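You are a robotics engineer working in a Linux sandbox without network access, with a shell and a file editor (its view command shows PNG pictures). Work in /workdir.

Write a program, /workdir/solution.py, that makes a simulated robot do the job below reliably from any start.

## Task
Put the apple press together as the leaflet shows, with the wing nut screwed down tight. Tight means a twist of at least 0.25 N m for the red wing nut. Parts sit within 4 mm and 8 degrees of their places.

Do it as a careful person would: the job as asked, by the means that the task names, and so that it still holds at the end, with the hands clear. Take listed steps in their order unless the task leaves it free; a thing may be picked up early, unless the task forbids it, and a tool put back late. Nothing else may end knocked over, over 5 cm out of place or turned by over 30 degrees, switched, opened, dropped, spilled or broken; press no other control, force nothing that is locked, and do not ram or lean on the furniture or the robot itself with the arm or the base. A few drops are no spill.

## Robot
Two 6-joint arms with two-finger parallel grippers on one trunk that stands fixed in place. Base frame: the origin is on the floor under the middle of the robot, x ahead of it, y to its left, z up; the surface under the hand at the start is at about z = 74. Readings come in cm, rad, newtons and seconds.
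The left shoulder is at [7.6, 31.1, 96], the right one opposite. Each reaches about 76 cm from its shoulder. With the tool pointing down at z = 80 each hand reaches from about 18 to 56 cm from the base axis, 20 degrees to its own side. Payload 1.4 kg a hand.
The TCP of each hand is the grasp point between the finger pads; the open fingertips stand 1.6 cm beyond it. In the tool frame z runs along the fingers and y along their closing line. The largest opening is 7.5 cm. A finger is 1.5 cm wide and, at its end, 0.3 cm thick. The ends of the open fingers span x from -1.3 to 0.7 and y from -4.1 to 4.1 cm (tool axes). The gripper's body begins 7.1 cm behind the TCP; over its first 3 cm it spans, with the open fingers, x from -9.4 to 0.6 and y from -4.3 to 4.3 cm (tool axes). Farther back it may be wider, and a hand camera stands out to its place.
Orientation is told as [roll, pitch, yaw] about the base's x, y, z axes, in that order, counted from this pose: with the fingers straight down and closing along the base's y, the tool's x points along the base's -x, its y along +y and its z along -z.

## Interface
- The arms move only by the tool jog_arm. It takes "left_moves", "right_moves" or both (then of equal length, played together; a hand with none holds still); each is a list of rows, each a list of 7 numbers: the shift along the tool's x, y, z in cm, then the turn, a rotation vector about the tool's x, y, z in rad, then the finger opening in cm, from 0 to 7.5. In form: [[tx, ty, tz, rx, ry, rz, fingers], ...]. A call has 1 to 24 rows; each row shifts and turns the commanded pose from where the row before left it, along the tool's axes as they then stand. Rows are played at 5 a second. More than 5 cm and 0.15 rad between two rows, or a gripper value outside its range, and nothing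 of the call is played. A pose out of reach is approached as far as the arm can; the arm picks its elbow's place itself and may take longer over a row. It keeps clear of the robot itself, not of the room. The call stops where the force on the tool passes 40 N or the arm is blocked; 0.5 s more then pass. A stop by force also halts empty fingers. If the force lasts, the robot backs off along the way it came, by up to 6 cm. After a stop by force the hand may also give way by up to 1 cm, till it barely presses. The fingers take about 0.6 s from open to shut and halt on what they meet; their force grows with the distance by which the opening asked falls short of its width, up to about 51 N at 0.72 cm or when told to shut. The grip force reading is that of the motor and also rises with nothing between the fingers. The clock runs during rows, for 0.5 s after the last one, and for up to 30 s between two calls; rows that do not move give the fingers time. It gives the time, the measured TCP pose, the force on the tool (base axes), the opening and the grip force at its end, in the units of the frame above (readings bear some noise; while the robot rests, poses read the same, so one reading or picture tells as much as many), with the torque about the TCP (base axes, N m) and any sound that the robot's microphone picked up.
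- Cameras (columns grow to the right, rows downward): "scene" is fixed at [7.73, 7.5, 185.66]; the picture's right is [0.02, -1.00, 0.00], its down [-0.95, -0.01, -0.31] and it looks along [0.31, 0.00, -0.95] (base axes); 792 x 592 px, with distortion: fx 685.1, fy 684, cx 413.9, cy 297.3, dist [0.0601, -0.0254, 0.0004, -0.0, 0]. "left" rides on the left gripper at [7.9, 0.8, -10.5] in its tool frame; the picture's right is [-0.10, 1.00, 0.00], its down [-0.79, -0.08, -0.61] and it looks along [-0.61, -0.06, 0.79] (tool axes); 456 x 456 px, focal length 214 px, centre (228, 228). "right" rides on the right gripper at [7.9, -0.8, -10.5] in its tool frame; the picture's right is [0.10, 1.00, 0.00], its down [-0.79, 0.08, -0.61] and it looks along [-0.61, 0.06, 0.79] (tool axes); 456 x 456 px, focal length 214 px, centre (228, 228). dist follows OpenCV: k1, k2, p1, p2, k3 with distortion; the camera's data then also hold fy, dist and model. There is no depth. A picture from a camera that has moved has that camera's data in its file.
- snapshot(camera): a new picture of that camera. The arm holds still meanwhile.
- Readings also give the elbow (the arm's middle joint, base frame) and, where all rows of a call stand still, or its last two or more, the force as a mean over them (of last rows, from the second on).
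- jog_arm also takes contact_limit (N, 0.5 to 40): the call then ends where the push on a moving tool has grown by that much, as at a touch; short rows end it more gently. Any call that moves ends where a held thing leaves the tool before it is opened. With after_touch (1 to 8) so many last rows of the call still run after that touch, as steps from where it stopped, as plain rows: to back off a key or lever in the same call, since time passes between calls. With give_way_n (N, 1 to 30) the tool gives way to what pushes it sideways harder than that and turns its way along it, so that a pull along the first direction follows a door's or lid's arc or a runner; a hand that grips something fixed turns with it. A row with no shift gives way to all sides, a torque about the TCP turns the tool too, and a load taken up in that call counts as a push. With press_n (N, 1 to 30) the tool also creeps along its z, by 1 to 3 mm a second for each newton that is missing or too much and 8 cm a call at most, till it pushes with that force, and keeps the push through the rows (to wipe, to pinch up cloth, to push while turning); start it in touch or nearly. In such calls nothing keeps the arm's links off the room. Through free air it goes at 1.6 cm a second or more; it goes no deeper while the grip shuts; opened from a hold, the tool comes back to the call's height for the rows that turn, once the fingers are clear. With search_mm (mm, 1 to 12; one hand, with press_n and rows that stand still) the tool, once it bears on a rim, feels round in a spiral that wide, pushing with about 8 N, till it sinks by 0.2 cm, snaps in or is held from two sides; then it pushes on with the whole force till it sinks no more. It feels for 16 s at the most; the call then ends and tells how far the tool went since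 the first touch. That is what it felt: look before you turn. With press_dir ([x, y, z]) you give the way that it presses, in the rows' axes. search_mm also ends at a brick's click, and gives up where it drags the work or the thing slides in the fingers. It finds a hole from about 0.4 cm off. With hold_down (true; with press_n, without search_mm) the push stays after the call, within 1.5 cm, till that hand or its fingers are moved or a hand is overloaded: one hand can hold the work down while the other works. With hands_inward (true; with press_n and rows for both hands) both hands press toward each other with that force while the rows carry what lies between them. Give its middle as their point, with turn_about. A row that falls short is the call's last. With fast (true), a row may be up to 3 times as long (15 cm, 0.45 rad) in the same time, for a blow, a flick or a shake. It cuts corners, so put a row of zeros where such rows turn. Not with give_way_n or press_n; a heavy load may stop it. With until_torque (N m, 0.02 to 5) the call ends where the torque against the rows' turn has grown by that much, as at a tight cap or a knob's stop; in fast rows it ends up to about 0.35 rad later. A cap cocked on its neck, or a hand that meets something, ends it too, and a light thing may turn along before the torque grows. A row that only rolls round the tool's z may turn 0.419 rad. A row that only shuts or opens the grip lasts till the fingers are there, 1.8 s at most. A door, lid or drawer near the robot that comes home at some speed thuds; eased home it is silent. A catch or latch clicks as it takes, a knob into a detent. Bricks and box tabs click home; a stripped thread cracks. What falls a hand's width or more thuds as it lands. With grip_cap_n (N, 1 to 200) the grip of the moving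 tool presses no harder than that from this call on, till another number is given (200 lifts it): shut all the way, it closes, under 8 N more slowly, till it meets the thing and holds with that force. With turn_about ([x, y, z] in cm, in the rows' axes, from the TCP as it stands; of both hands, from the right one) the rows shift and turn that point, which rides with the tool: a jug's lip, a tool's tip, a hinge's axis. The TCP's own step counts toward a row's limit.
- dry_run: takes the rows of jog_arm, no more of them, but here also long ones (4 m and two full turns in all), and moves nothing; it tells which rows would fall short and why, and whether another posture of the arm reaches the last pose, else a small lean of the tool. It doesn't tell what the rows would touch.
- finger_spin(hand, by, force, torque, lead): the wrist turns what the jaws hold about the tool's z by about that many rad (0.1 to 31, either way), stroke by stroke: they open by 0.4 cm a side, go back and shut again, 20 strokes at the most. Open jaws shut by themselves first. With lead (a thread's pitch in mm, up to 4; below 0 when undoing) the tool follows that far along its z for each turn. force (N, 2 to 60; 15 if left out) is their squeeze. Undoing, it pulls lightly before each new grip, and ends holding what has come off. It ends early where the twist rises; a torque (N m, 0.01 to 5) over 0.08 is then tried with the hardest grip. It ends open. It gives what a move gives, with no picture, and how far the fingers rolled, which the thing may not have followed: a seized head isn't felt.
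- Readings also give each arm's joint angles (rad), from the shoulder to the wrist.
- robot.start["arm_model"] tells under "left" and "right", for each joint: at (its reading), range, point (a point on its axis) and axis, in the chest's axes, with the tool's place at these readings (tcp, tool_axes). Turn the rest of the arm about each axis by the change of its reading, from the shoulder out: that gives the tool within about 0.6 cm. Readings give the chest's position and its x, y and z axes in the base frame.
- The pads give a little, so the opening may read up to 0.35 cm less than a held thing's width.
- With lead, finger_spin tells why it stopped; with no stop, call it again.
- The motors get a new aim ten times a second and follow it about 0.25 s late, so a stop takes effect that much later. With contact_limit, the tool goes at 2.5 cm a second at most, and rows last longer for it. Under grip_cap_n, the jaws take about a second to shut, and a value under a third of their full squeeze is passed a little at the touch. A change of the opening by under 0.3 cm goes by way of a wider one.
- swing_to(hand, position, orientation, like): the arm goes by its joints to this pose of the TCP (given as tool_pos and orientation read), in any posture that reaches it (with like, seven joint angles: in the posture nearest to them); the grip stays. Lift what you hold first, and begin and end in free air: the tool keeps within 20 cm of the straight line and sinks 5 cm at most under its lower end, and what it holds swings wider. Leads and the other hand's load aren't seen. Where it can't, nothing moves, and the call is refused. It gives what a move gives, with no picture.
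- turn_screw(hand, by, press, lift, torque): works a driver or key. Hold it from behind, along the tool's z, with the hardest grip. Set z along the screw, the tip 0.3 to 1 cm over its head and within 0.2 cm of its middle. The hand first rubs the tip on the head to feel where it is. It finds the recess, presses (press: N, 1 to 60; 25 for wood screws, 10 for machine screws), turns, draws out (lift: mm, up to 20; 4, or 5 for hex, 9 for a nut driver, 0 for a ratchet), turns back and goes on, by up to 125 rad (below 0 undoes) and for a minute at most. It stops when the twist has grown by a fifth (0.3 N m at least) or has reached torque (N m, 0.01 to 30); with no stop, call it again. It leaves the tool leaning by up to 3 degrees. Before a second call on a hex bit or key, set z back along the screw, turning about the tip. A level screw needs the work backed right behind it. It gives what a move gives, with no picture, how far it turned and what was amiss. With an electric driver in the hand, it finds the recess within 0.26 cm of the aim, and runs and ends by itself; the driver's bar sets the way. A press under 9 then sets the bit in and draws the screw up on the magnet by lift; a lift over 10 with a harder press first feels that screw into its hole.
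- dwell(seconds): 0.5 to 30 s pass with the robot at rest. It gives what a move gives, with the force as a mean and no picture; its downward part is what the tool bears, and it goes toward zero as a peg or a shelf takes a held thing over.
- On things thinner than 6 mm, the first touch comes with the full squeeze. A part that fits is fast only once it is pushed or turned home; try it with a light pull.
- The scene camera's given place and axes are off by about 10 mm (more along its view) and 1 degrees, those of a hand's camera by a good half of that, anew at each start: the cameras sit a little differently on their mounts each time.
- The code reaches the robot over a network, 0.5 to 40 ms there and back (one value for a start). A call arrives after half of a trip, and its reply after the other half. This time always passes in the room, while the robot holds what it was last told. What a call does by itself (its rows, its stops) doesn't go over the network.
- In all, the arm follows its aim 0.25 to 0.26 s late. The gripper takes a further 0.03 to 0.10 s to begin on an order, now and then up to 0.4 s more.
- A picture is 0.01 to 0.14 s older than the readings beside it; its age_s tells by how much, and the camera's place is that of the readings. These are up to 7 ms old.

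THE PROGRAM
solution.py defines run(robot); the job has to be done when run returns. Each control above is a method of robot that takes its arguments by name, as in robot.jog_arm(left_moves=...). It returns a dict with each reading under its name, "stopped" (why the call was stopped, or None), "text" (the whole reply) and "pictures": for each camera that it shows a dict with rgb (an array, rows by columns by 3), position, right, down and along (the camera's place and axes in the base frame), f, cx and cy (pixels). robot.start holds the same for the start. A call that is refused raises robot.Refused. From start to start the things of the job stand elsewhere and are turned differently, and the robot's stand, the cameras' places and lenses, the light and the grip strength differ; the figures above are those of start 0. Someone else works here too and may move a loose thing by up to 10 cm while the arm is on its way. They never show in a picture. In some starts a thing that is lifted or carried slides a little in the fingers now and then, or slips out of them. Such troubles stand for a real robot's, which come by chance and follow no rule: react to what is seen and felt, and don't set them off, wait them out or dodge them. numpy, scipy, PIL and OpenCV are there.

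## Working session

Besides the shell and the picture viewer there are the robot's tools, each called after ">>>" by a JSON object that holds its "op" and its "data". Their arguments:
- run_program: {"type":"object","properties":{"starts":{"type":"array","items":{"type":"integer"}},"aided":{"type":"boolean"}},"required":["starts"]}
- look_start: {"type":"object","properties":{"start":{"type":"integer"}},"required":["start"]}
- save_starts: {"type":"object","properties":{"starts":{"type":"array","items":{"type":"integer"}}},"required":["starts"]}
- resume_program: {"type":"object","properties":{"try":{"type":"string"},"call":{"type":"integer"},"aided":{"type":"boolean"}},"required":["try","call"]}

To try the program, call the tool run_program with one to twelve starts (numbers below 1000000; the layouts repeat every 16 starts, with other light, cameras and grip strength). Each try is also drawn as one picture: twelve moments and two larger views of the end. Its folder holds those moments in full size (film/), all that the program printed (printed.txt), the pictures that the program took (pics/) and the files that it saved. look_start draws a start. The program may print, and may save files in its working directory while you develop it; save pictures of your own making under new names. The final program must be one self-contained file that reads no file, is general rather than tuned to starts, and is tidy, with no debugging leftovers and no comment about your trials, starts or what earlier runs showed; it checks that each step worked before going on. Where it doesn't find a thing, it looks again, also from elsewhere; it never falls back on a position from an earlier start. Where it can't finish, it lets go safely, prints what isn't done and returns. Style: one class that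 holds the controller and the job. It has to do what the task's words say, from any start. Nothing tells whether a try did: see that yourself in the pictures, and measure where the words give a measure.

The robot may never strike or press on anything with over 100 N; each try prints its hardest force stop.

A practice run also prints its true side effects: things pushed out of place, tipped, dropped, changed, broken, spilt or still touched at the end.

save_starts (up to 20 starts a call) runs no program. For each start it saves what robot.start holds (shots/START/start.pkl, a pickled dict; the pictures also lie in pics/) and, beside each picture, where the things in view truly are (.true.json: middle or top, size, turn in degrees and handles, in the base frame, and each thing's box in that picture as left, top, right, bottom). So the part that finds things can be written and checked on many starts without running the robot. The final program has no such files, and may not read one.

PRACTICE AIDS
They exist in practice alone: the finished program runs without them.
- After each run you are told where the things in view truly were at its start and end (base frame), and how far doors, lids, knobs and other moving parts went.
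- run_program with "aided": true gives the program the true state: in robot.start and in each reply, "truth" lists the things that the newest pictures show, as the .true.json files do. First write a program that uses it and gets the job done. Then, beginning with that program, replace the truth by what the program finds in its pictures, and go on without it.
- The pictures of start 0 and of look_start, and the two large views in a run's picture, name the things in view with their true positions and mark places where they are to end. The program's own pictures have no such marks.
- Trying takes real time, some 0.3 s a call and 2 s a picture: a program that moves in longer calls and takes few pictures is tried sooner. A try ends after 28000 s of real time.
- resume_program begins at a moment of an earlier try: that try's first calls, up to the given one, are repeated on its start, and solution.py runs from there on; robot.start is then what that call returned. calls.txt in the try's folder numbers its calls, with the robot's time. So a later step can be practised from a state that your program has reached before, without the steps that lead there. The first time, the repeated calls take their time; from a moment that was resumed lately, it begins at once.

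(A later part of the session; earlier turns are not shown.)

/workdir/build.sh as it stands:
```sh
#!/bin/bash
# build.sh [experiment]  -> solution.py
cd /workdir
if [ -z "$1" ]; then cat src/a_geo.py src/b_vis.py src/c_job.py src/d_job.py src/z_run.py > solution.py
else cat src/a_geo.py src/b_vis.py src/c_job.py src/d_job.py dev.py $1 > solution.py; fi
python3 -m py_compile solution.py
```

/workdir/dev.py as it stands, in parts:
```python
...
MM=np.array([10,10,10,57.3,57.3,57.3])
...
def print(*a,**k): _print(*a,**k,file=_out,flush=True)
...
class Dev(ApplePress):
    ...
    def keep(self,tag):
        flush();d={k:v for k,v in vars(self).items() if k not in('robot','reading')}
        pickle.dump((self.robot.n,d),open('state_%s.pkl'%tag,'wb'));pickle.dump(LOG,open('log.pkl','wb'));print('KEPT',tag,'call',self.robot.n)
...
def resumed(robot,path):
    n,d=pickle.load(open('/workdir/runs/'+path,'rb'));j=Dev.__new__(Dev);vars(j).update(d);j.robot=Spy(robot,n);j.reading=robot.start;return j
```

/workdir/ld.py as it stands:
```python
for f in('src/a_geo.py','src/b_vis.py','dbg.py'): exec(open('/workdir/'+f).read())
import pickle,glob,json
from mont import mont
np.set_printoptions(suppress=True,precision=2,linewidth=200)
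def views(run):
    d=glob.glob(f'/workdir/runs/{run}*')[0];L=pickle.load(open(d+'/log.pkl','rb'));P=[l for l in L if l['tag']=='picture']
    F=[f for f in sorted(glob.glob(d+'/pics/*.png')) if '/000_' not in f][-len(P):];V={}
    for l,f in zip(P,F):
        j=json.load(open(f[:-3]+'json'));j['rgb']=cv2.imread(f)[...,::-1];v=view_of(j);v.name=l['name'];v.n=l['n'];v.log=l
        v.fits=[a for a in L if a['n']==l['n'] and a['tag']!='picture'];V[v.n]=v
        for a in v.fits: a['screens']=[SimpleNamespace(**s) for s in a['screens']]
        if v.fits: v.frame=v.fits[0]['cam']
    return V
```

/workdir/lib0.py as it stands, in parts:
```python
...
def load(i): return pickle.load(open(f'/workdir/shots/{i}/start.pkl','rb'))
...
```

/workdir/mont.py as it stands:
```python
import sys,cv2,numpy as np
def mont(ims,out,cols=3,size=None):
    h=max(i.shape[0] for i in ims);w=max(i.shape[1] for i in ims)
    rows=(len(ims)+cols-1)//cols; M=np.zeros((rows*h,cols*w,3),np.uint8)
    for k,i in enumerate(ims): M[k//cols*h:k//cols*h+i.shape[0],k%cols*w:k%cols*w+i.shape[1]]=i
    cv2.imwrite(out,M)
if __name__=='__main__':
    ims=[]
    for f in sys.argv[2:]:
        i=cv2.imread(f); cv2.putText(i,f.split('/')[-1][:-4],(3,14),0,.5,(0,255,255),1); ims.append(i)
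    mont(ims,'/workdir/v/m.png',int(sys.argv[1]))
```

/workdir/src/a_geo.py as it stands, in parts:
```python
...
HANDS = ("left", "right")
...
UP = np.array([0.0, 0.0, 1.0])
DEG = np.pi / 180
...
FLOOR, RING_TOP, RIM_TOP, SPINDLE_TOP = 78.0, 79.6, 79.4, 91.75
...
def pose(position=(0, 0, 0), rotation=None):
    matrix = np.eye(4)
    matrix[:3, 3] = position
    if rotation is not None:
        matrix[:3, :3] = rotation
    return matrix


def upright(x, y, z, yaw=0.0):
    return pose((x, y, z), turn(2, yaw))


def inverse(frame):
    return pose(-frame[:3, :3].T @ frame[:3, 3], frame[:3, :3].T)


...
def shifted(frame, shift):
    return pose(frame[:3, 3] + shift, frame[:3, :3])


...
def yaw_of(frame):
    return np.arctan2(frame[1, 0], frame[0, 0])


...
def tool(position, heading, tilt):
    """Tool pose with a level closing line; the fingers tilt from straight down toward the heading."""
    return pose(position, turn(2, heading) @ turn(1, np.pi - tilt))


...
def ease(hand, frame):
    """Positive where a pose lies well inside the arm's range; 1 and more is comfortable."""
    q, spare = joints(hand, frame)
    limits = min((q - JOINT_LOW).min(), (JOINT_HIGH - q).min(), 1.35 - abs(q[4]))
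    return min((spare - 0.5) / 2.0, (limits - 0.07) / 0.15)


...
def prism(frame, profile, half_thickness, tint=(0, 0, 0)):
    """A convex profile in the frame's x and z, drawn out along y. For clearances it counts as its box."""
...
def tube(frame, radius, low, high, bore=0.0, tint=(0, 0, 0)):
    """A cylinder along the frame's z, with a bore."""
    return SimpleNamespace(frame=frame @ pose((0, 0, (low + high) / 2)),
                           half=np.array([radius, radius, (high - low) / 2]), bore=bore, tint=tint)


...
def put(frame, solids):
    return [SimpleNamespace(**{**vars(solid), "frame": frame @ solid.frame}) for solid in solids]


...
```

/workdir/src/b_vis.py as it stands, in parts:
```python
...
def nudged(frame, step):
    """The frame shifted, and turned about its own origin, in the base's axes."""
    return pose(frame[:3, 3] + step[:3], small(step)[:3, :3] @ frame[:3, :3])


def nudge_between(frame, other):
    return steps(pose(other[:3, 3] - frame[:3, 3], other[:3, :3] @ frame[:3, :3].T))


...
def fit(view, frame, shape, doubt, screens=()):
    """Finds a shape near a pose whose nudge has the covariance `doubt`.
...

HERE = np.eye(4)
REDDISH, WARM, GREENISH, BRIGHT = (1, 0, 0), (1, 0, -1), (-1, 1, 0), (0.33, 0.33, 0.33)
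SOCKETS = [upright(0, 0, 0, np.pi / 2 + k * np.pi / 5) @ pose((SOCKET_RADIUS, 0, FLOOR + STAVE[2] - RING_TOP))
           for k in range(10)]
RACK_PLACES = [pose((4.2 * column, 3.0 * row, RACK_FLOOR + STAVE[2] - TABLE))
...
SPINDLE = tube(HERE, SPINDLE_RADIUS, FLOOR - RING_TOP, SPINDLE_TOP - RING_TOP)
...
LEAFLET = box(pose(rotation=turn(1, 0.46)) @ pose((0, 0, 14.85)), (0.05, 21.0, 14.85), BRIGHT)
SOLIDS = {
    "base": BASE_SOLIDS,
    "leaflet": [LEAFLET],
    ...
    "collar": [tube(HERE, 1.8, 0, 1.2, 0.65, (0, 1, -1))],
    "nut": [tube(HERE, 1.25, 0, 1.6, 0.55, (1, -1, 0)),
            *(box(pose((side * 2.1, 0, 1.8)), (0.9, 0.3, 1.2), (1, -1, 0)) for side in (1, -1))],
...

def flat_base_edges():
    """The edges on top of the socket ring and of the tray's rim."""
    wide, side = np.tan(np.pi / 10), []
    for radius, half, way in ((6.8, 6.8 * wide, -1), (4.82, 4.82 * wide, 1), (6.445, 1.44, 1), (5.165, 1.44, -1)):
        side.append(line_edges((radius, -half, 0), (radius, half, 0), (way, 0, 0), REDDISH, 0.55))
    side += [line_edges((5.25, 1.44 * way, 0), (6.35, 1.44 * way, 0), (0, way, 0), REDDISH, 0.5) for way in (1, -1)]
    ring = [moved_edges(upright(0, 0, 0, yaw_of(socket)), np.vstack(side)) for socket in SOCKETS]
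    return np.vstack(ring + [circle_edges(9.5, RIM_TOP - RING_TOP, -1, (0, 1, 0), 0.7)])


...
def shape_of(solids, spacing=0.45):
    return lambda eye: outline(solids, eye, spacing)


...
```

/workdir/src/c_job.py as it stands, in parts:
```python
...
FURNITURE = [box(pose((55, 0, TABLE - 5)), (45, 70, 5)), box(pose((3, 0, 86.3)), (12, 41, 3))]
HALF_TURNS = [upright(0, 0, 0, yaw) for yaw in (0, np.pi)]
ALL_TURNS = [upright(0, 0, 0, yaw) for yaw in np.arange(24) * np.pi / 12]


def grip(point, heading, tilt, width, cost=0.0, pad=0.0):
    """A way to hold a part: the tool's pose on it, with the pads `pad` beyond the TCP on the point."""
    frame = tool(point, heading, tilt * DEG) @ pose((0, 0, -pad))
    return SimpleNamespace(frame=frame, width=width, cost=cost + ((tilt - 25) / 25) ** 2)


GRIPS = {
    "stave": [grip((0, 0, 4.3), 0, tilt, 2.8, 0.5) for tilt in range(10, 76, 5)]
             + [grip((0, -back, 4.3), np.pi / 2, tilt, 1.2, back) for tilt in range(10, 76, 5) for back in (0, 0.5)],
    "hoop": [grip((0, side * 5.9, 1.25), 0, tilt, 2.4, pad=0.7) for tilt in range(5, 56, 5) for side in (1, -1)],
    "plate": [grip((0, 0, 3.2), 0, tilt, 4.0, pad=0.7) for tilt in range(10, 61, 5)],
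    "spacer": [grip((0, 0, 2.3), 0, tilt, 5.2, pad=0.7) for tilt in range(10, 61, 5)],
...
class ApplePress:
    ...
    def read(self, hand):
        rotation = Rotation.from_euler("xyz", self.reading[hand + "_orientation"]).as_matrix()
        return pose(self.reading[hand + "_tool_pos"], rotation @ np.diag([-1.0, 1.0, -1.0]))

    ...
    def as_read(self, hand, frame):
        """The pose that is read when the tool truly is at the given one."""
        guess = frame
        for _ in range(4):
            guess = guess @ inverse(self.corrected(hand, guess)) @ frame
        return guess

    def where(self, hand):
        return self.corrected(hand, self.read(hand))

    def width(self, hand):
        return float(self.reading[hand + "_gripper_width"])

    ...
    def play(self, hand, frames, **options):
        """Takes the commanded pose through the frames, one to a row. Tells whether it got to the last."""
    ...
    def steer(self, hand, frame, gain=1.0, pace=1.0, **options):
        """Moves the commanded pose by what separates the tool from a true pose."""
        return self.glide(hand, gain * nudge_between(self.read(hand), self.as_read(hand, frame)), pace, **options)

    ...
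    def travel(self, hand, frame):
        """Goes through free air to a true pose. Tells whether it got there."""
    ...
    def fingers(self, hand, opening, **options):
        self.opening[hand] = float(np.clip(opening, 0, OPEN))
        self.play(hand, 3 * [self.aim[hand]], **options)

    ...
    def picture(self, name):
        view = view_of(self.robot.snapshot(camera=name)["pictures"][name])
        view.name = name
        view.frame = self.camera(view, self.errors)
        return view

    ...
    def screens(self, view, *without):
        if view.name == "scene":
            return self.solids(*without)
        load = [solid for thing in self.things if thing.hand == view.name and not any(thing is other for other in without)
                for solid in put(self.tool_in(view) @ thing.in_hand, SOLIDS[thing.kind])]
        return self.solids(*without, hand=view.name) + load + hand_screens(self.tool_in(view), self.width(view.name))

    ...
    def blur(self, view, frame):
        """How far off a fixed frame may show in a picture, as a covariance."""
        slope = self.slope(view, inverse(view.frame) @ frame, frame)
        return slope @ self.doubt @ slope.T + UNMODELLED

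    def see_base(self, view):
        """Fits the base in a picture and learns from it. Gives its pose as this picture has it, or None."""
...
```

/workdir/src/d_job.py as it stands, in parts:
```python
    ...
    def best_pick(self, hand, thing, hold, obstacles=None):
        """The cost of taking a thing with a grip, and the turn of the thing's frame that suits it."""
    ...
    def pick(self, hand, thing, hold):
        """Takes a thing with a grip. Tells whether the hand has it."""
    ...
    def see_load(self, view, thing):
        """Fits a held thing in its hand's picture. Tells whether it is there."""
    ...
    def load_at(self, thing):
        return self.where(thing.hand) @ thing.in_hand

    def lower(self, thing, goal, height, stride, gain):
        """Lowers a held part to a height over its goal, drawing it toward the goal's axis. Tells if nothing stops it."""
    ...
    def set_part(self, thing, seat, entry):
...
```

```bash
cd /workdir; cat src/d_job.py dev.py x5.py t7.py
```

```text
    # ------------------------------------------------------------ picking up

    def best_pick(self, hand, thing, hold, obstacles=None):
        """The cost of taking a thing with a grip, and the turn of the thing's frame that suits it."""
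        obstacles = self.obstacles(hand, thing) if obstacles is None else obstacles
        best = np.inf, HERE
        for turned in HALF_TURNS if thing.kind in ("stave", "nut") else ALL_TURNS:
            frame = thing.frame @ turned @ hold.frame
            cost = strain(hand, frame, 3.5, lambda: gap(placed(frame, hand_balls(hold.width + 1.4)), obstacles, 1.0))
            best = (float(cost), turned) if cost < best[0] else best
        return best

    def pick(self, hand, thing, hold):
        """Takes a thing with a grip. Tells whether the hand has it."""
        turned = self.best_pick(hand, thing, hold)[1]
        self.fingers(hand, hold.width + 1.6)
        if not self.travel(hand, shifted(thing.frame @ turned @ hold.frame, 3.6 * UP)):
            return False
        for _ in range(3):
            view, before = self.picture(hand), thing.frame
            target = self.rack if thing.slot is not None else thing
            found = self.fit_thing(view, target, target.frame, spread((0.5, 0.5, 0.1), (0.004, 0.004, 0.02)))
            if not found.good:
                return False
            self.put_down(target, found.frame)
            goal = thing.frame @ turned @ hold.frame
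            self.steer(hand, shifted(goal, 2.9 * UP))
            if np.linalg.norm(thing.frame[:3, 3] - before[:3, 3]) < 1.0:
                break
        if not self.steer(hand, goal, 1.0, 0.6, contact_limit=15):
            self.rise(hand, 3.0)
            return False
        self.steer(hand, goal, 0.7)
        self.fingers(hand, 0)
        print("  shut", self.width(hand), nudge_between(goal, self.where(hand)) * [10, 10, 10, 57.3, 57.3, 57.3])
        if not -0.45 < self.width(hand) - hold.width < 0.3:
            self.fingers(hand, hold.width + 1.6)
            self.rise(hand, 3.0)
            return False
        thing.in_hand = inverse(hold.frame)
        thing.hand, thing.slot = hand, None
        self.rise(hand, 3.0, 0.5)
        return True

    # ------------------------------------------------------------ putting in

    def see_load(self, view, thing):
        """Fits a held thing in its hand's picture. Tells whether it is there."""
        hand = self.tool_in(view)
        frame = hand @ thing.in_hand
        doubt = spread((0.2, 0.15, 0.2), (0.015, 0.03, 0.015), hand[:3, :3], hand[:3, 3] - frame[:3, 3])
        found = fit(view, frame, self.shape(thing), doubt, self.screens(view, thing))
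        if found.share > 0.45:
            thing.in_hand = inverse(hand) @ found.frame
        return found.share > 0.45

    def load_at(self, thing):
        return self.where(thing.hand) @ thing.in_hand

    def lower(self, thing, goal, height, stride, gain):
        """Lowers a held part to a height over its goal, drawing it toward the goal's axis. Tells if nothing stops it."""
        def above(level):
            return self.as_read(hand, shifted(goal, level * UP) @ inverse(thing.in_hand))

        hand = thing.hand
        ordered = level = self.load_at(thing)[2, 3] - goal[2, 3]
        while ordered > height + 0.01:
            following = max(height, ordered - stride)
            nudge = nudge_between(above(ordered), above(following)) + gain * nudge_between(self.read(hand), above(level))
            moved = self.glide(hand, nudge, 0.25)
            ordered, level = following, self.load_at(thing)[2, 3] - goal[2, 3]
            print("   lower", round(ordered * 10, 1), nudge_between(goal, self.load_at(thing)) * MM, self.reading[hand + "_force"])
            if not moved or level - ordered > 0.55:
                return False
        return True

    def insert(self, thing, place, mouth):
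        """Starts a held part into a place, given in the base's frame, that it enters at the height `mouth` over it.

        Gives the place's pose, or None where the part doesn't go in.
        """
        hand = thing.hand
        if not self.travel(hand, shifted(self.base.frame @ place, (mouth + 1.3) * UP) @ inverse(thing.in_hand)):
            return None
        for attempt in range(10):
            view = self.picture(hand)
            base = self.see_base(view)
            if not self.see_load(view, thing):
                return None
            goal = (self.base.frame if base is None else base) @ place
            goal = goal @ pose(0.07 * np.sqrt(attempt) * turn(2, 2.4 * attempt)[:, 0])
            print("  seen", nudge_between(goal, self.load_at(thing)) * MM)
            self.steer(hand, shifted(goal, (mouth + 1.1) * UP) @ inverse(thing.in_hand))
            if self.lower(thing, goal, mouth + 0.15, 0.32, 0.6) and self.lower(thing, goal, mouth - 0.9, 0.35, 0.2):
                return goal
            self.steer(hand, shifted(goal, (mouth + 1.1) * UP) @ inverse(thing.in_hand))
        return None

    def let_go(self, thing, frame, rise):
        hand = thing.hand
        self.fingers(hand, self.width(hand) + 0.9)
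        thing.hand = None
        self.put_down(thing, frame)
        self.glide(hand, nudge_between(self.read(hand), self.as_read(hand, shifted(self.where(hand), rise * UP))), 0.7)

    def check(self, hand, thing):
        view = self.picture(hand)
        base = self.see_base(view)
        found = self.fit_thing(view, thing, thing.frame, spread((0.05, 0.05, 0.4), (0.01, 0.01, 0.01)))
        return found

    def plan_part(self, thing, seat, mouth):
        """The best hand and grip to bring a round part to its seat, its place in the base's frame and where to let go."""
        best = SimpleNamespace(cost=np.inf)
        for hand in HANDS:
            obstacles = self.obstacles(hand, thing)
            for hold in GRIPS[thing.kind]:
                price = hold.cost + self.best_pick(hand, thing, hold, obstacles)[0]
                balls = hand_balls(hold.width + 0.8)
                for turned in ALL_TURNS if price < best.cost else []:
                    place = pose((0, 0, seat - RING_TOP)) @ turned
                    frame = self.base.frame @ place @ hold.frame
                    if ease(hand, shifted(frame, (mouth + 1.3) * UP)) < 0:
                        continue
                    cost, early = np.inf, None
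                    for level in np.linspace(mouth - 1.0, 0, int(mouth) + 2):
                        lowered = shifted(frame, level * UP)
                        here = strain(hand, lowered, mouth + 1.3 - level, gap(placed(lowered, balls), obstacles, 1.0))
                        if not np.isfinite(here):
                            break
                        cost, early = min((cost, early), (float(price + here + 0.5 * level), level))
                    if cost < best.cost:
                        best = SimpleNamespace(cost=cost, hand=hand, hold=hold, place=place, early=early)
        return best

    def set_part(self, thing, seat, entry):
        mouth = entry - seat
        way = self.plan_part(thing, seat, mouth)
        print("PART", thing.kind, way.hand, round(np.arccos(-way.hold.frame[2, 2]) / DEG), round(yaw_of(way.place) / DEG), way.cost, way.early)
        if not self.pick(way.hand, thing, way.hold):
            return False
        goal = self.insert(thing, way.place, mouth)
        if goal is None:
            return False
        self.lower(thing, goal, way.early or -0.5, 1.0 if mouth > 3 else 0.4, 0.0)
        self.let_go(thing, goal, max(3.0, SPINDLE_TOP + 3.0 - self.where(way.hand)[2, 3]))
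        self.check(way.hand, thing)
        self.park(way.hand)
        return True

    # ------------------------------------------------------------ staves

    def plan_staves(self):
        """For each set of filled sockets, as bits, the step that fills the others at the least cost."""
        fixed = FURNITURE + put(self.base.frame, BASE_SOLIDS) + put(self.leaflet.frame, [LEAFLET])
        seated = [box(self.base.frame @ socket, STAVE) for socket in SOCKETS]
        filled = (np.arange(1024)[:, None] >> np.arange(10)) & 1
        costs, ways = np.full((10, 1024), np.inf), np.empty((10, 1024), object)
        for hand, hold in product(HANDS, GRIPS["stave"]):
            picks = sorted(self.best_pick(hand, stave, hold)[0] for stave in self.racked())[:3]
            if not np.isfinite(picks[0]):
                continue
            price = hold.cost + (hand == "right") + np.minimum(picks, 6).mean()
            balls = hand_balls(hold.width + 0.8)
            for k, turned, early in product(range(10), HALF_TURNS, (0.0, 0.7)):
                frame = shifted(seated[k].frame @ turned @ hold.frame, early * UP)
                if ease(hand, frame) > 0:
                    rooms = np.where(filled & (np.arange(10) != k), gaps(placed(frame, balls), seated, 1.0), 1.0).min(1)
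                    rooms = np.minimum(rooms, gap(placed(frame, balls), fixed, 1.0))
                    cost = price + 1.5 * early + strain(hand, frame, 2.8 - early, rooms) + np.zeros(1024)
                    ways[k, cost < costs[k]] = SimpleNamespace(socket=k, hand=hand, hold=hold, turned=turned, early=early)
                    costs[k] = np.minimum(costs[k], cost)
        total, plan = np.zeros(1024), {}
        for state in range(1022, -1, -1):
            total[state], k = min((min(costs[k, state], 1e3) + total[state | 1 << k], k) for k in range(10) if not state >> k & 1)
            plan[state] = ways[k, state]
        print("plan cost", total[0])
        return plan

    def set_staves(self):
        plan, state, last = self.plan_staves(), 0, None
        while state < 1023:
            way = plan[state]
            print("STAVE", way.socket, way.hand, way.hold.width, round(np.arccos(-way.hold.frame[2, 2]) / DEG), way.early)
            if last not in (None, way.hand):
                self.park(last)
            last = way.hand
            stave = min(self.racked(), key=lambda stave: self.best_pick(way.hand, stave, way.hold)[0]
                        - 0.2 * SIDE[way.hand] * stave.frame[1, 3])
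            if not self.pick(way.hand, stave, way.hold):
                raise RuntimeError("pick")
            goal = self.insert(stave, SOCKETS[way.socket] @ way.turned, RING_TOP - FLOOR)
            if goal is None:
                raise RuntimeError("insert")
            self.lower(stave, goal, way.early or -0.4, 0.6, 0.0)
            self.let_go(stave, goal, 3.3 - way.early)
            self.check(way.hand, stave)
            state |= 1 << way.socket
        self.park(last)


# ================================================================ development only
import pickle,time,os
np.set_printoptions(suppress=True,precision=2,linewidth=220)
def overlay(view,items,z=3,crop=None,name=None):
    "items: (frame,shape,screens)"
    im=cv2.resize(np.clip(255*(view.rgb/255)**.8,0,255).astype(np.uint8)[...,::-1],None,fx=z,fy=z,interpolation=cv2.INTER_CUBIC)
    A=[]
    for frame,shape,screens in items:
        px,n,t,_=traced(view,frame,shape,screens)
        if not len(px): continue
        o,s=edge_offsets(view,px,n,t,1.25); A.append(px)
        for p,oo,ss in zip(px,o,s):
            cv2.circle(im,tuple(((p+.5)*z*8-4).astype(int).tolist()),7,(0,255,0) if abs(oo)<.6 and ss>3 else (255,0,255),-1,cv2.LINE_AA,3)
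    if crop and A:
        A=np.vstack(A);c=((A.min(0)+A.max(0))/2*z).astype(int); c=np.clip(c,crop//2,np.array(im.shape[1::-1])-crop//2); im=im[c[1]-crop//2:c[1]+crop//2,c[0]-crop//2:c[0]+crop//2].copy()
    if name: cv2.putText(im,name,(3,16),0,.5,(0,255,255),1)
    return im
_fit=fit
MM=np.array([10,10,10,57.3,57.3,57.3])
_out=open('dbg.txt','a');_print=print
def print(*a,**k): _print(*a,**k,file=_out,flush=True)
LOG=[];PEND={}
def fit(view,frame,shape,doubt,screens=()):
    t=time.time();r=_fit(view,frame,shape,doubt,screens)
    import sys; who=sys._getframe(1); th=who.f_locals.get('thing'); tag=who.f_code.co_name+(':'+th.kind if th else '')
    print('   fit',getattr(view,'n',''),view.name,tag,'share %.2f/%d'%(r.share,r.count),nudge_between(frame,r.frame)*[1,1,1,57.3,57.3,57.3],'sd',(np.sqrt(np.diag(r.doubt))*[10,10,10,57.3,57.3,57.3]).round(1))
    LOG.append(dict(n=view.n,tag=tag,cam=view.frame.copy(),prior=frame,frame=r.frame,doubt=doubt,screens=[vars(s) for s in screens]))
    if r.share>.3:
        PEND.setdefault('items',[]).append((SimpleNamespace(**vars(view)),r.frame,shape,screens))
    return r
def flush():
    it=PEND.pop('items',None)
    if it:
        v=it[-1][0];os.makedirs('ov',exist_ok=True)
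        cv2.imwrite('ov/%03d_%s.jpg'%(v.n,v.name),overlay(v,[(v.frame@inverse(a.frame)@f,s,put(v.frame@inverse(a.frame),c)) for a,f,s,c in it],z=2))
class Spy:
    def __init__(s,r,n=0): s.r=r;s.start=r.start;s.Refused=r.Refused;s.n=n;s.truth=None
    def __getattr__(s,k):
        def f(**a):
            r=getattr(s.r,k)(**a);s.n+=1
            ex=[l for l in r['text'].split('\n') if l and not l.startswith(('time','left_','right_','chest','left joints','right joints'))]
            if (ex and k!='snapshot') or r['stopped']: print('   call',s.n,k,r['stopped'],ex)
            if r.get('truth'): s.truth=r['truth']
            return r
        return f
class Dev(ApplePress):
    def picture(self,name):
        flush();v=super().picture(name);v.n=self.robot.n;os.makedirs('raw',exist_ok=True);cv2.imwrite('raw/%03d_%s.png'%(v.n,name),v.rgb[...,::-1].astype(np.uint8))
        LOG.append(dict(n=v.n,tag='picture',name=name,given=v.given,errors=self.errors.copy(),mount=self.mount,width={h:self.width(h) for h in HANDS},truth=self.robot.truth));return v
    def travel(self,hand,frame):
        t=time.time();r=super().travel(hand,frame)
        print('  travel',self.robot.n,hand,frame[:3,3],r,'%.1fs'%(time.time()-t),'t=%.0f'%self.reading['time'],'off',nudge_between(frame,self.where(hand))*[1,1,1,57.3,57.3,57.3]);return r
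    def keep(self,tag):
        flush();d={k:v for k,v in vars(self).items() if k not in('robot','reading')}
        pickle.dump((self.robot.n,d),open('state_%s.pkl'%tag,'wb'));pickle.dump(LOG,open('log.pkl','wb'));print('KEPT',tag,'call',self.robot.n)
    def report(self):
        for h in HANDS:
            e=self.errors[ERRORS[h]];print(h,'q',e[:6]*57.3,'sag',e[6:9]*1e4,'sh',e[9:12],'he',e[12:15],e[15:]*57.3)
        print('base',self.base.frame[:3,3],yaw_of(self.base.frame)*57.3)
        for t in self.things[1:9]: print(t.kind,None if t.frame is None else t.frame[:3,3],end='; ')
        print()
def resumed(robot,path):
    n,d=pickle.load(open('/workdir/runs/'+path,'rb'));j=Dev.__new__(Dev);vars(j).update(d);j.robot=Spy(robot,n);j.reading=robot.start;return j
def run(robot):
    j=resumed(robot,'010_start0/state_collar.pkl');nut=j.parts[5];h='right'
    try:
        j.fingers(h,7.5);y=yaw_of(nut.frame);c=nut.frame[:3,3];print(y*57.3)
        for hd,t in ((y,25),(y,5),(y+np.pi/2,10),(y+np.pi/2,35),(y+np.pi/2,55),(y,55),(y+.8,30)):
            f=tool(c+[0,0,4.5 if t<50 else 6],hd,t*DEG)
            if ease(h,f)>0 and j.travel(h,f): v=j.picture(h);j.fit_thing(v,nut,nut.frame,spread((.5,.5,.1),(.004,.004,.1)))
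    finally: j.keep('end')
from ld import *
V=list(views('011_start0').values())
RED=(1,-1,0)
def make(p):
    prof=[(1.15,p[2]),(p[3],3.0),(p[4],3.0),(p[11],p[5]),(p[11],p[6]),(p[7],p[8]),(1.15,p[9])]
    return [tube(HERE,p[12],0,p[0],p[1],RED)]+[prism(upright(0,0,0,y),prof,p[10],RED) for y in(0,np.pi)]
p=np.array([2.0,.55,1.9,2.0,2.8,2.65,1.75,2.05,.55,.4,.35,3.0,1.25])
for it in range(5):
    use=[(v,fit(v,v.fits[0]['frame'],shape_of(make(p),.2),spread(.3,(.01,.01,.05)),v.fits[0]['screens'][-4:]),v.fits[0]['screens'][-4:]) for v in V]
    def sc_(p):
        t=0
        for v,r,sc in use:
            px,n,ti,_=traced(v,r.frame,shape_of(make(p),.2),sc);o,s=edge_offsets(v,px,n,ti,1.5);t+=(s**2/(s**2+9)*np.exp(-(o/.6)**2)).mean()
        return t/len(use)
    for k in range(len(p)):
        p=max([p+np.eye(len(p))[k]*d for d in np.array([-2,-1,0,1,2])*(.08,.05,.04,.025,.012)[it]],key=sc_)
    print(p,round(sc_(p),2),[round(r.share,2) for v,r,sc in use])
mont([overlay(v,[(r.frame,shape_of(make(p),.2),sc)],z=4,crop=440)[::-1,::-1] for v,r,sc in use[:4]],'v/m.png',4)
```

View /workdir/start0/pics/000_scene.png

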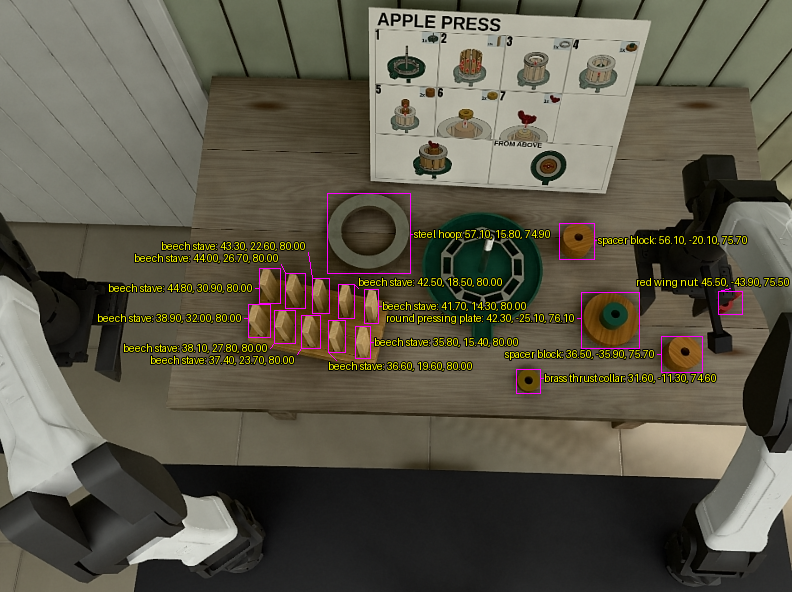

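```bash
cd /workdir; sed -i 's/^p=np.array(\[2.0,.55.*/p=np.array([1.85,.6,1.9,2.0,2.78,2.7,1.65,2.0,.5,.42,.35,3.0,1.25])/' t7.py; time python3 t7.py; sed -n 48,104p src/b_vis.py; cat ld.py crop.py
```

```text
[1.85 0.6  1.9  2.   2.78 2.78 1.65 2.   0.5  0.42 0.35 3.   1.25] 0.61 [np.float64(0.67), np.float64(0.67), np.float64(0.66), np.float64(0.64), np.float64(0.6), np.float64(0.71)]
[1.85 0.6  1.9  2.   2.68 2.78 1.6  2.   0.5  0.42 0.35 3.   1.25] 0.62 [np.float64(0.67), np.float64(0.68), np.float64(0.68), np.float64(0.64), np.float64(0.6), np.float64(0.7)]
[1.85 0.6  1.9  1.96 2.68 2.78 1.6  2.04 0.5  0.42 0.35 3.   1.25] 0.62 [np.float64(0.67), np.float64(0.69), np.float64(0.68), np.float64(0.66), np.float64(0.59), np.float64(0.69)]
[1.85 0.6  1.88 1.96 2.68 2.76 1.65 2.06 0.53 0.42 0.35 3.   1.25] 0.63 [np.float64(0.68), np.float64(0.67), np.float64(0.69), np.float64(0.67), np.float64(0.6), np.float64(0.68)]
[1.85 0.6  1.86 1.96 2.67 2.74 1.66 2.08 0.53 0.42 0.34 3.   1.26] 0.64 [np.float64(0.69), np.float64(0.69), np.float64(0.71), np.float64(0.67), np.float64(0.59), np.float64(0.7)]
    rate = ray @ planes[:, :3].T
    crossing = (margin - planes[:, :3] @ start - planes[:, 3]) / np.where(np.abs(rate) < 1e-9, 1e-9, rate)
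    near = np.maximum(near, np.where(rate <= -1e-9, crossing, -np.inf).max(1))
    far = np.minimum(far, np.where(rate > -1e-9, crossing, np.inf).min(1))
    hit = near < far
    if solid.bore:
        ends = [np.linalg.norm(start[:2] + t[:, None] * ray[:, :2], axis=1) for t in (near, far)]
        hit &= np.maximum(*ends) > solid.bore - margin
    return hit


def hidden(solids, eye, points, margin=0.1):
    covered = np.zeros(len(points), bool)
    for solid in solids:
        covered |= hides(solid, eye, points, margin)
    return covered


def hand_screens(frame, opening):
    """The parts of a hand that stand in its own camera's way."""
    screens = [box(frame @ pose((-4.3, 0, -7.9)), (5.3, 4.4 + opening / 4, 1.9)),
               tube(frame @ pose((-4.3, 0, 0)), 3.2, -20, -8)]
    for side in (1, -1):
        finger = box(frame @ pose((0, side * opening / 2, 0)), (0, 0, 0))
        finger.planes = np.array([[1, 0, 0.06, -1.0], [0, -side, 0, 0], [0, 0, 1, -1.6], [0, 0, -1, -7],
                                  [-0.81, 0, 0.586, -1.32], [0, 0.95 * side, 0.3, -0.85]])
        screens.append(finger)
    return screens


# An edge sample is a row of: point, tangent, way into the thing, tint (all zero: any change of colour).

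def line_edges(start, end, inward, tint, spacing):
    start, end = np.asarray(start, float), np.asarray(end, float)
    length = np.linalg.norm(end - start)
    count = max(3, int(length / spacing))
    along = np.linspace(0.22, length - 0.22, count)[:, None] / length
    return np.c_[start + along * (end - start), np.tile(np.r_[(end - start) / length, inward, tint], (count, 1))]


def circle_edges(radius, z, inward, tint, spacing):
    angle = np.linspace(0, 2 * np.pi, max(20, int(2 * np.pi * radius / spacing)), endpoint=False)
    out = np.c_[np.cos(angle), np.sin(angle), 0 * angle]
    return np.c_[radius * out + z * UP, np.cross(UP, out), inward * -out, np.tile(tint, (len(out), 1))]


def box_edges(solid, eye, spacing):
    corners, planes = faces(solid)
    sides, across, lines, found = planes[:-2, :3], solid.half * [0, 1, 0], [], []
    for k, corner in enumerate(corners):
        lines.append((corner - across, corner + across, sides[k - 1], sides[k]))
        lines += [(corner + way * across, corners[k + 1 - len(corners)] + way * across, sides[k], np.array([0, way, 0]))
                  for way in (1, -1)]
    for start, end, first, second in lines:
        sight = (eye - (start + end) / 2) / np.linalg.norm(eye - (start + end) / 2)
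        least, most = sorted([sight @ first, sight @ second])
        if np.linalg.norm(end - start) > 0.55 and most > 0 and (least <= 0 or least > 0.12 and first @ second < 0.3):
for f in('src/a_geo.py','src/b_vis.py','dbg.py'): exec(open('/workdir/'+f).read())
import pickle,glob,json
from mont import mont
np.set_printoptions(suppress=True,precision=2,linewidth=200)
def views(run):
    d=glob.glob(f'/workdir/runs/{run}*')[0];L=pickle.load(open(d+'/log.pkl','rb'));P=[l for l in L if l['tag']=='picture']
    F=[f for f in sorted(glob.glob(d+'/pics/*.png')) if '/000_' not in f][-len(P):];V={}
    for l,f in zip(P,F):
        j=json.load(open(f[:-3]+'json'));j['rgb']=cv2.imread(f)[...,::-1];v=view_of(j);v.name=l['name'];v.n=l['n'];v.log=l
        v.fits=[a for a in L if a['n']==l['n'] and a['tag']!='picture'];V[v.n]=v
        for a in v.fits: a['screens']=[SimpleNamespace(**s) for s in a['screens']]
        if v.fits: v.frame=v.fits[0]['cam']
    return V
import sys,cv2,glob,numpy as np
from mont import mont
# crop.py run cols zoom x0,y0,x1,y1 items(n | on)   pictures are turned upright
run,cols,z,c=sys.argv[1],int(sys.argv[2]),float(sys.argv[3]),[int(a) for a in sys.argv[4].split(',')]
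ims=[]
for it in sys.argv[5:]:
    ov=it[0]=='o';n=int(it.lstrip('o'));f=glob.glob(f'runs/{run}*/{"ov" if ov else "raw"}/{n:03d}_*')
    if not f: print('none',it);continue
    im=cv2.imread(f[0]);k=2 if ov else 1
    if not ov: im=(255*(im/255)**.8).astype(np.uint8)
    if 'scene' not in f[0]: im=im[::-1,::-1]
    im=cv2.resize(im[c[1]*k:c[3]*k,c[0]*k:c[2]*k],None,fx=z/k,fy=z/k,interpolation=cv2.INTER_CUBIC);cv2.putText(im,it,(3,14),0,.5,(0,255,255),1);ims.append(im)
mont(ims,'v/m.png',cols)
real	0m10.438s
user	0m13.929s
sys	0m0.321s
```

View /workdir/v/m.png

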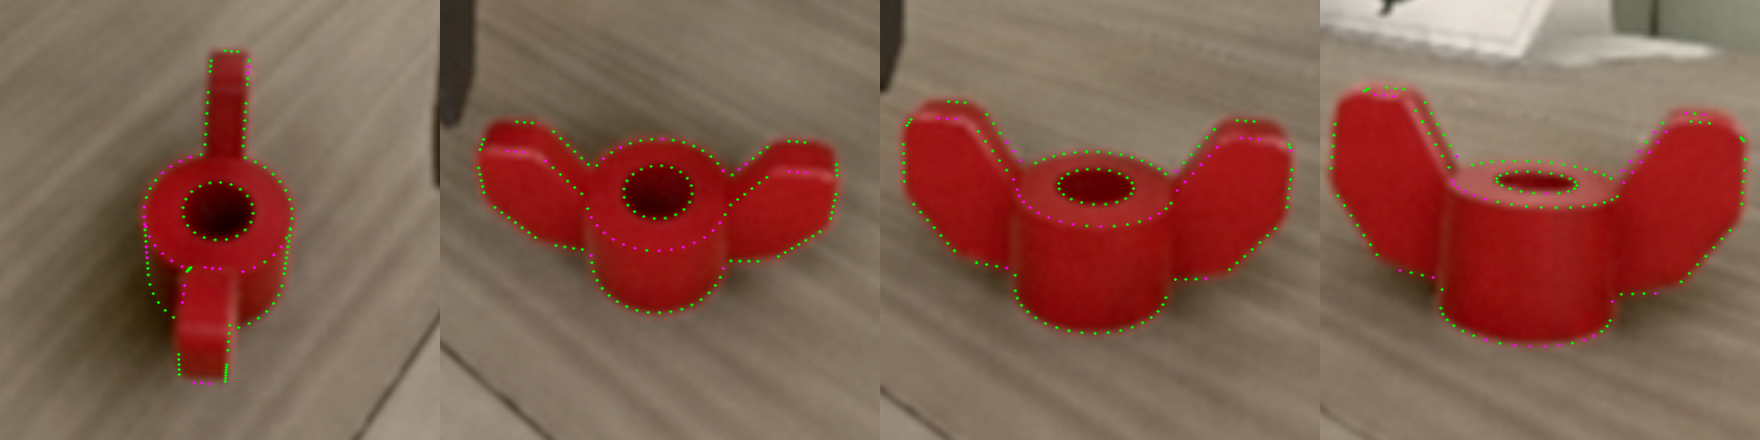

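```bash
cd /workdir; python3 - <<'E'
import re
s=open('src/b_vis.py').read()
old=s[s.index('    "nut": [tube(HERE, 1.25, 0, 1.6'):s.index('}\n\n\ndef flat_base_edges')]
s=s.replace(old,'''    "nut": [tube(HERE, 1.25, 0, 1.85, 0.6, (1, -1, 0)), *(prism(turned, WING, 0.35, (1, -1, 0)) for turned in HALF_TURNS)],
''')
s=s.replace('SOLIDS = {\n    "base"','''WING = [(1.15, 1.87), (1.96, 3.0), (2.68, 3.0), (3.0, 2.75), (3.0, 1.65), (2.06, 0.53), (1.15, 0.42)]
SOLIDS = {\n    "base"''')
s=s.replace('HERE = np.eye(4)\n','HERE = np.eye(4)\nHALF_TURNS = [upright(0, 0, 0, yaw) for yaw in (0, np.pi)]\nALL_TURNS = [upright(0, 0, 0, yaw) for yaw in np.arange(24) * np.pi / 12]\n')
open('src/b_vis.py','w').write(s)
s=open('src/c_job.py').read()
s=s.replace('HALF_TURNS = [upright(0, 0, 0, yaw) for yaw in (0, np.pi)]\nALL_TURNS = [upright(0, 0, 0, yaw) for yaw in np.arange(24) * np.pi / 12]\n','')
open('src/c_job.py','w').write(s)
E
cat > p2.py <<'E'
from ld import *
B=json.load(open('bases.json'))
B=B if isinstance(B,list) else list(B.values())
for i,b in enumerate(B):
    x,y=b[:2]
    out=[]
    for hand in HANDS:
        s=hand[0]
        for t in (0,10,20,30,40,50,60,70):
            H=[h for h in range(-180,180,3) if min(ease(hand,tool((x,y,z),h*DEG,t*DEG)) for z in (92.3,94.5))>0.1]
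            s+=' %d:%s'%(t,(len(H)*3))
        out.append(s)
    print(i,(x,y),' | '.join(out))
E
python3 p2.py; cat bases.json | head -c 600
```

```text
0 (49.4, -3.5) l 0:0 10:0 20:0 30:66 40:114 50:126 60:138 70:144 | r 0:0 10:0 20:72 30:132 40:144 50:150 60:150 70:150
1 (59.3, 6.1) l 0:0 10:0 20:0 30:0 40:72 50:105 60:123 70:129 | r 0:0 10:0 20:0 30:0 40:0 50:42 60:84 70:105
2 (54.5, -8.6) l 0:0 10:0 20:0 30:0 40:0 50:75 60:102 70:117 | r 0:0 10:0 20:0 30:99 40:129 50:141 60:147 70:147
3 (49.4, -3.4) l 0:0 10:0 20:0 30:66 40:114 50:126 60:138 70:144 | r 0:0 10:0 20:72 30:132 40:144 50:150 60:150 70:150
4 (59.6, -3.5) l 0:0 10:0 20:0 30:0 40:0 50:60 60:93 70:111 | r 0:0 10:0 20:0 30:0 40:51 50:93 60:114 70:126
5 (54.5, -3.4) l 0:0 10:0 20:0 30:0 40:66 50:102 60:120 70:132 | r 0:0 10:0 20:0 30:54 40:108 50:126 60:135 70:138
6 (54.4, 11.4) l 0:0 10:0 20:0 30:117 40:135 50:147 60:147 70:147 | r 0:0 10:0 20:0 30:0 40:0 50:54 60:90 70:108
7 (49.5, -3.5) l 0:0 10:0 20:0 30:66 40:111 50:126 60:138 70:144 | r 0:0 10:0 20:72 30:132 40:144 50:150 60:150 70:150
8 (59.6, 1.5) l 0:0 10:0 20:0 30:0 40:24 50:87 60:108 70:123 | r 0:0 10:0 20:0 30:0 40:0 50:72 60:99 70:117
9 (49.4, 1.5) l 0:0 10:0 20:0 30:117 40:135 50:147 60:147 70:147 | r 0:0 10:0 20:0 30:93 40:123 50:135 60:141 70:147
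10 (44.5, -3.4) l 0:0 10:0 20:66 30:129 40:144 50:150 60:150 70:150 | r 0:0 10:84 20:153 30:162 40:162 50:162 60:156 70:153
11 (54.4, 11.6) l 0:0 10:0 20:0 30:117 40:138 50:147 60:147 70:147 | r 0:0 10:0 20:0 30:0 40:0 50:51 60:90 70:108
12 (44.5, -3.2) l 0:0 10:0 20:72 30:132 40:144 50:150 60:150 70:150 | r 0:0 10:72 20:150 30:159 40:162 50:159 60:156 70:153
13 (44.5, -3.4) l 0:0 10:0 20:66 30:129 40:144 50:150 60:150 70:150 | r 0:0 10:84 20:153 30:162 40:162 50:162 60:156 70:153
14 (49.5, -3.8) l 0:0 10:0 20:0 30:60 40:108 50:126 60:138 70:141 | r 0:0 10:0 20:78 30:132 40:144 50:150 60:150 70:150
15 (49.5, -3.5) l 0:0 10:0 20:0 30:66 40:111 50:126 60:138 70:144 | r 0:0 10:0 20:72 30:132 40:144 50:150 60:150 70:150
{"0": [49.4, -3.5, 0.0], "1": [59.3, 6.1, 0.0], "2": [54.5, -8.6, 0.0], "3": [49.4, -3.4, 0.0], "4": [59.6, -3.5, 0.0], "5": [54.5, -3.4, 0.0], "6": [54.4, 11.4, 0.0], "7": [49.5, -3.5, 0.0], "8": [59.6, 1.5, 0.0], "9": [49.4, 1.5, 0.0], "10": [44.5, -3.4, 0.0], "11": [54.4, 11.6, 0.0], "12": [44.5, -3.2, 0.0], "13": [44.5, -3.4, 0.0], "14": [49.5, -3.8, -2.0], "15": [49.5, -3.5, 0.0]}
```

```bash
cd /workdir; cat > x6.py <<'E'
def about(centre,angle,drop=0.0):
    return pose(centre-drop*UP)@upright(0,0,0,angle)@pose(-centre)
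def run(robot):
    j=resumed(robot,'010_start0/state_spacer.pkl');nut=j.parts[5];h='right'
    try:
        GRIPS['collar']=[grip((0, 0, 0.8), 0, tilt, 3.6, pad=1.1) for tilt in range(10, 61, 5)]
        j.set_part(j.parts[4],89.3,91.75);j.keep('collar')
        hold=grip((0,0,1.0),0,40,2.5,pad=.7)
        print('pick',j.best_pick(h,nut,hold)[0],j.pick(h,nut,hold))
        c=j.base.frame[:3,3]
        H=[a for a in range(-180,180,3) if min(ease(h,upright(c[0],c[1],z,a*DEG)@hold.frame) for z in (91.3,93.2))>0.3];print(H[0],H[-1])
        place=upright(0,0,SPINDLE_TOP-RING_TOP,H[-1]*DEG-yaw_of(j.base.frame))
        j.travel(h,shifted(j.base.frame@place,1.3*UP)@inverse(nut.in_hand))
        stack=[SPINDLE]+put(pose((0,0,89.3-RING_TOP)),SOLIDS['collar'])+put(pose((0,0,85.8-RING_TOP)),SOLIDS['spacer'])
        v=j.picture(h);b=j.see_base(v);j.see_load(v,nut)
        f=fit(v,j.base.frame,shape_of(stack,.25),j.blur(v,j.base.frame),j.screens(v,j.base,j.parts[4],j.parts[3],j.parts[2]))
        goal=f.frame@place
        print('seen',nudge_between(goal,j.load_at(nut))*MM)
        j.steer(h,shifted(goal,1.1*UP)@inverse(nut.in_hand))
        j.keep('above')
        print(j.lower(nut,goal,.15,.32,.6),j.lower(nut,goal,-.9,.2,.2))
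        v=j.picture(h);j.see_load(v,nut);print([t for t in j.robot.truth if 'nut' in t['name']])
        j.keep('on')
        n=(H[-1]-H[0])//20
        for k in range(n):
            a=j.aim[h];ctr=j.as_read(h,j.where(h))@nut.in_hand
            tgt=[j.as_read(h,goal@upright(0,0,0,-(k*20+d)*DEG)@inverse(nut.in_hand)) for d in (0,5,10,15,20)]
            fr=[nudged(a,nudge_between(tgt[0],t)) for t in tgt[1:]]
            j.play(h,fr+fr[-1:])
            print('turn',k,nudge_between(goal,j.load_at(nut))*MM,j.reading[h+'_force'],j.reading[h+'_ft_torque'],j.width(h))
        v=j.picture(h);j.see_load(v,nut);print([t for t in j.robot.truth if 'nut' in t['name']])
        j.keep('turned')
        j.fingers(h,7.5)
        v=j.picture(h);print([t for t in j.robot.truth if 'nut' in t['name']])
    finally: j.keep('end')
E
./build.sh x6.py; python3 -c "
import json;d=json.load(open('shots/0/pics/000_scene.true.json'));print(str(d)[:600])"
```

```text
{'time_s': 0.0, 'things': [{'name': 'beech stave', 'centre': [44.8, 30.9, 80.0], 'size': [1.2, 2.8, 10.0], 'yaw': -101.0, 'tilt': 0, 'foot_top_z': [75.0, 85.0], 'box': [259, 268, 280, 303]}, {'name': 'beech stave', 'centre': [44.0, 26.7, 80.0], 'size': [1.2, 2.8, 10.0], 'yaw': -101.0, 'tilt': 0, 'foot_top_z': [75.0, 85.0], 'box': [285, 273, 305, 308]}, {'name': 'beech stave', 'centre': [43.3, 22.6, 80.0], 'size': [1.2, 2.8, 10.0], 'yaw': -101.0, 'tilt': 0, 'foot_top_z': [75.0, 85.0], 'box': [312, 278, 329, 313]}, {'name': 'beech stave', 'centre': [42.5, 18.5, 80.0], 'size': [1.2, 2.8, 10.0], '
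```

>>> {"op": "resume_program", "data": {"try": "010_start0", "call": 411, "aided": true}}

```text
start 0: the program crashed; ended at 706 s after 0 calls; force stops 0; side effects: none; picture: runs/012_start0/film.png
truly, at the start (base frame, cm): beech stave middle [44.8, 30.9, 80.0], turned -101.0 degrees; beech stave middle [44.0, 26.7, 80.0], turned -101.0 degrees; beech stave middle [43.3, 22.6, 80.0], turned -101.0 degrees; beech stave middle [42.5, 18.5, 80.0], turned -101.0 degrees; beech stave middle [41.7, 14.3, 80.0], turned -101.0 degrees; beech stave middle [38.9, 32.0, 80.0], turned -101.0 degrees; beech stave middle [38.1, 27.8, 80.0], turned -101.0 degrees; beech stave middle [37.4, 23.7, 80.0], turned -101.0 degrees; beech stave middle [36.6, 19.6, 80.0], turned -101.0 degrees; beech stave middle [35.8, 15.4, 80.0], turned -101.0 degrees; steel hoop middle [57.1, 15.8, 74.9], turned 90.0 degrees; round pressing plate middle [42.3, -25.1, 76.1], turned -16.0 degrees; spacer block middle [36.5, -35.9, 75.7], turned -136.0 degrees; spacer block middle [56.1, -20.1, 75.7], turned -73.0 degrees; brass thrust collar middle [31.6, -11.3, 74.6], turned -32.0 degrees; red wing nut middle [45.5, -43.9, 75.5], turned -56.0 degrees
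truly, at the end (base frame, cm): beech stave middle [44.0, -5.3, 83.0], turned -162.0 degrees; beech stave middle [55.0, -1.7, 83.0], turned -161.0 degrees; beech stave middle [53.0, -8.2, 83.0], turned -54.0 degrees; beech stave middle [46.1, 1.2, 83.0], turned -54.0 degrees; beech stave middle [44.0, -1.7, 83.0], turned 162.0 degrees; beech stave middle [55.1, -5.3, 83.0], turned -18.0 degrees; beech stave middle [52.9, 1.2, 83.0], turned -125.0 degrees; beech stave middle [46.1, -8.2, 83.0], turned -126.0 degrees; steel hoop middle [49.7, -3.4, 87.3], turned 94.0 degrees; round pressing plate middle [49.5, -3.5, 80.1], turned -2.0 degrees; spacer block middle [49.5, -3.6, 87.5], turned -136.0 degrees; spacer block middle [49.5, -3.6, 84.0], turned -31.0 degrees; brass thrust collar middle [31.6, -11.3, 74.6], turned -32.0 degrees; red wing nut middle [45.5, -43.9, 75.5], turned -56.0 degrees; stave stand middle [40.3, 23.1, 75.4], turned -101.0 degrees
Traceback (most recent call last):
  File "solution.py", line 1298, in run
    j.set_part(j.parts[4],89.3,91.75);j.keep('collar')
    ~~~~~~~~~~^^^^^^^^^^^^^^^^^^^^^^^
  File "solution.py", line 1166, in set_part
    print("PART", thing.kind, way.hand, round(np.arccos(-way.hold.frame[2, 2]) / DEG), round(yaw_of(way.place) / DEG), way.cost, way.early)
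                              ^^^^^^^^
AttributeError: 'types.SimpleNamespace' object has no attribute 'hand'
```

```bash
cd /workdir; sed -i "/GRIPS\['collar'\]=/d; s/hold=grip((0,0,1.0),0,40,2.5,pad=.7)/hold=grip((0,0,1.3),0,40,2.5,pad=.7)/" x6.py; ./build.sh x6.py
```

```text
(no output)
```

>>> {"op": "resume_program", "data": {"try": "010_start0", "call": 411, "aided": true}}

```text
start 0: the program ran to its end; ended at 791 s after 55 calls; force stops 0; side effects: none; picture: runs/013_start0/film.png
truly, at the start (base frame, cm): beech stave middle [44.8, 30.9, 80.0], turned -101.0 degrees; beech stave middle [44.0, 26.7, 80.0], turned -101.0 degrees; beech stave middle [43.3, 22.6, 80.0], turned -101.0 degrees; beech stave middle [42.5, 18.5, 80.0], turned -101.0 degrees; beech stave middle [41.7, 14.3, 80.0], turned -101.0 degrees; beech stave middle [38.9, 32.0, 80.0], turned -101.0 degrees; beech stave middle [38.1, 27.8, 80.0], turned -101.0 degrees; beech stave middle [37.4, 23.7, 80.0], turned -101.0 degrees; beech stave middle [36.6, 19.6, 80.0], turned -101.0 degrees; beech stave middle [35.8, 15.4, 80.0], turned -101.0 degrees; steel hoop middle [57.1, 15.8, 74.9], turned 90.0 degrees; round pressing plate middle [42.3, -25.1, 76.1], turned -16.0 degrees; spacer block middle [36.5, -35.9, 75.7], turned -136.0 degrees; spacer block middle [56.1, -20.1, 75.7], turned -73.0 degrees; brass thrust collar middle [31.6, -11.3, 74.6], turned -32.0 degrees; red wing nut middle [45.5, -43.9, 75.5], turned -56.0 degrees
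truly, at the end (base frame, cm): beech stave middle [49.5, 2.2, 83.0], turned -90.0 degrees; beech stave middle [44.0, -5.3, 83.0], turned -162.0 degrees; beech stave middle [55.0, -1.8, 83.0], turned -162.0 degrees; beech stave middle [49.5, -9.3, 83.0], turned -90.0 degrees; beech stave middle [46.1, 1.1, 83.0], turned -54.0 degrees; beech stave middle [44.0, -1.8, 83.0], turned 162.0 degrees; beech stave middle [52.9, 1.2, 83.0], turned -125.0 degrees; beech stave middle [46.1, -8.2, 83.0], turned -126.0 degrees; steel hoop middle [49.6, -3.4, 87.3], turned 94.0 degrees; round pressing plate middle [49.5, -3.5, 80.1], turned -2.0 degrees; spacer block middle [49.5, -3.6, 87.5], turned -136.0 degrees; spacer block middle [49.5, -3.6, 84.0], turned -31.0 degrees; brass thrust collar middle [49.4, -3.6, 89.9], turned -6.0 degrees; red wing nut middle [49.5, -3.5, 93.0], turned -35.0 degrees; green press base middle [48.2, -3.5, 82.9], turned -90.0 degrees; press leaflet middle [76.3, -5.3, 87.3], turned -92.0 degrees
```

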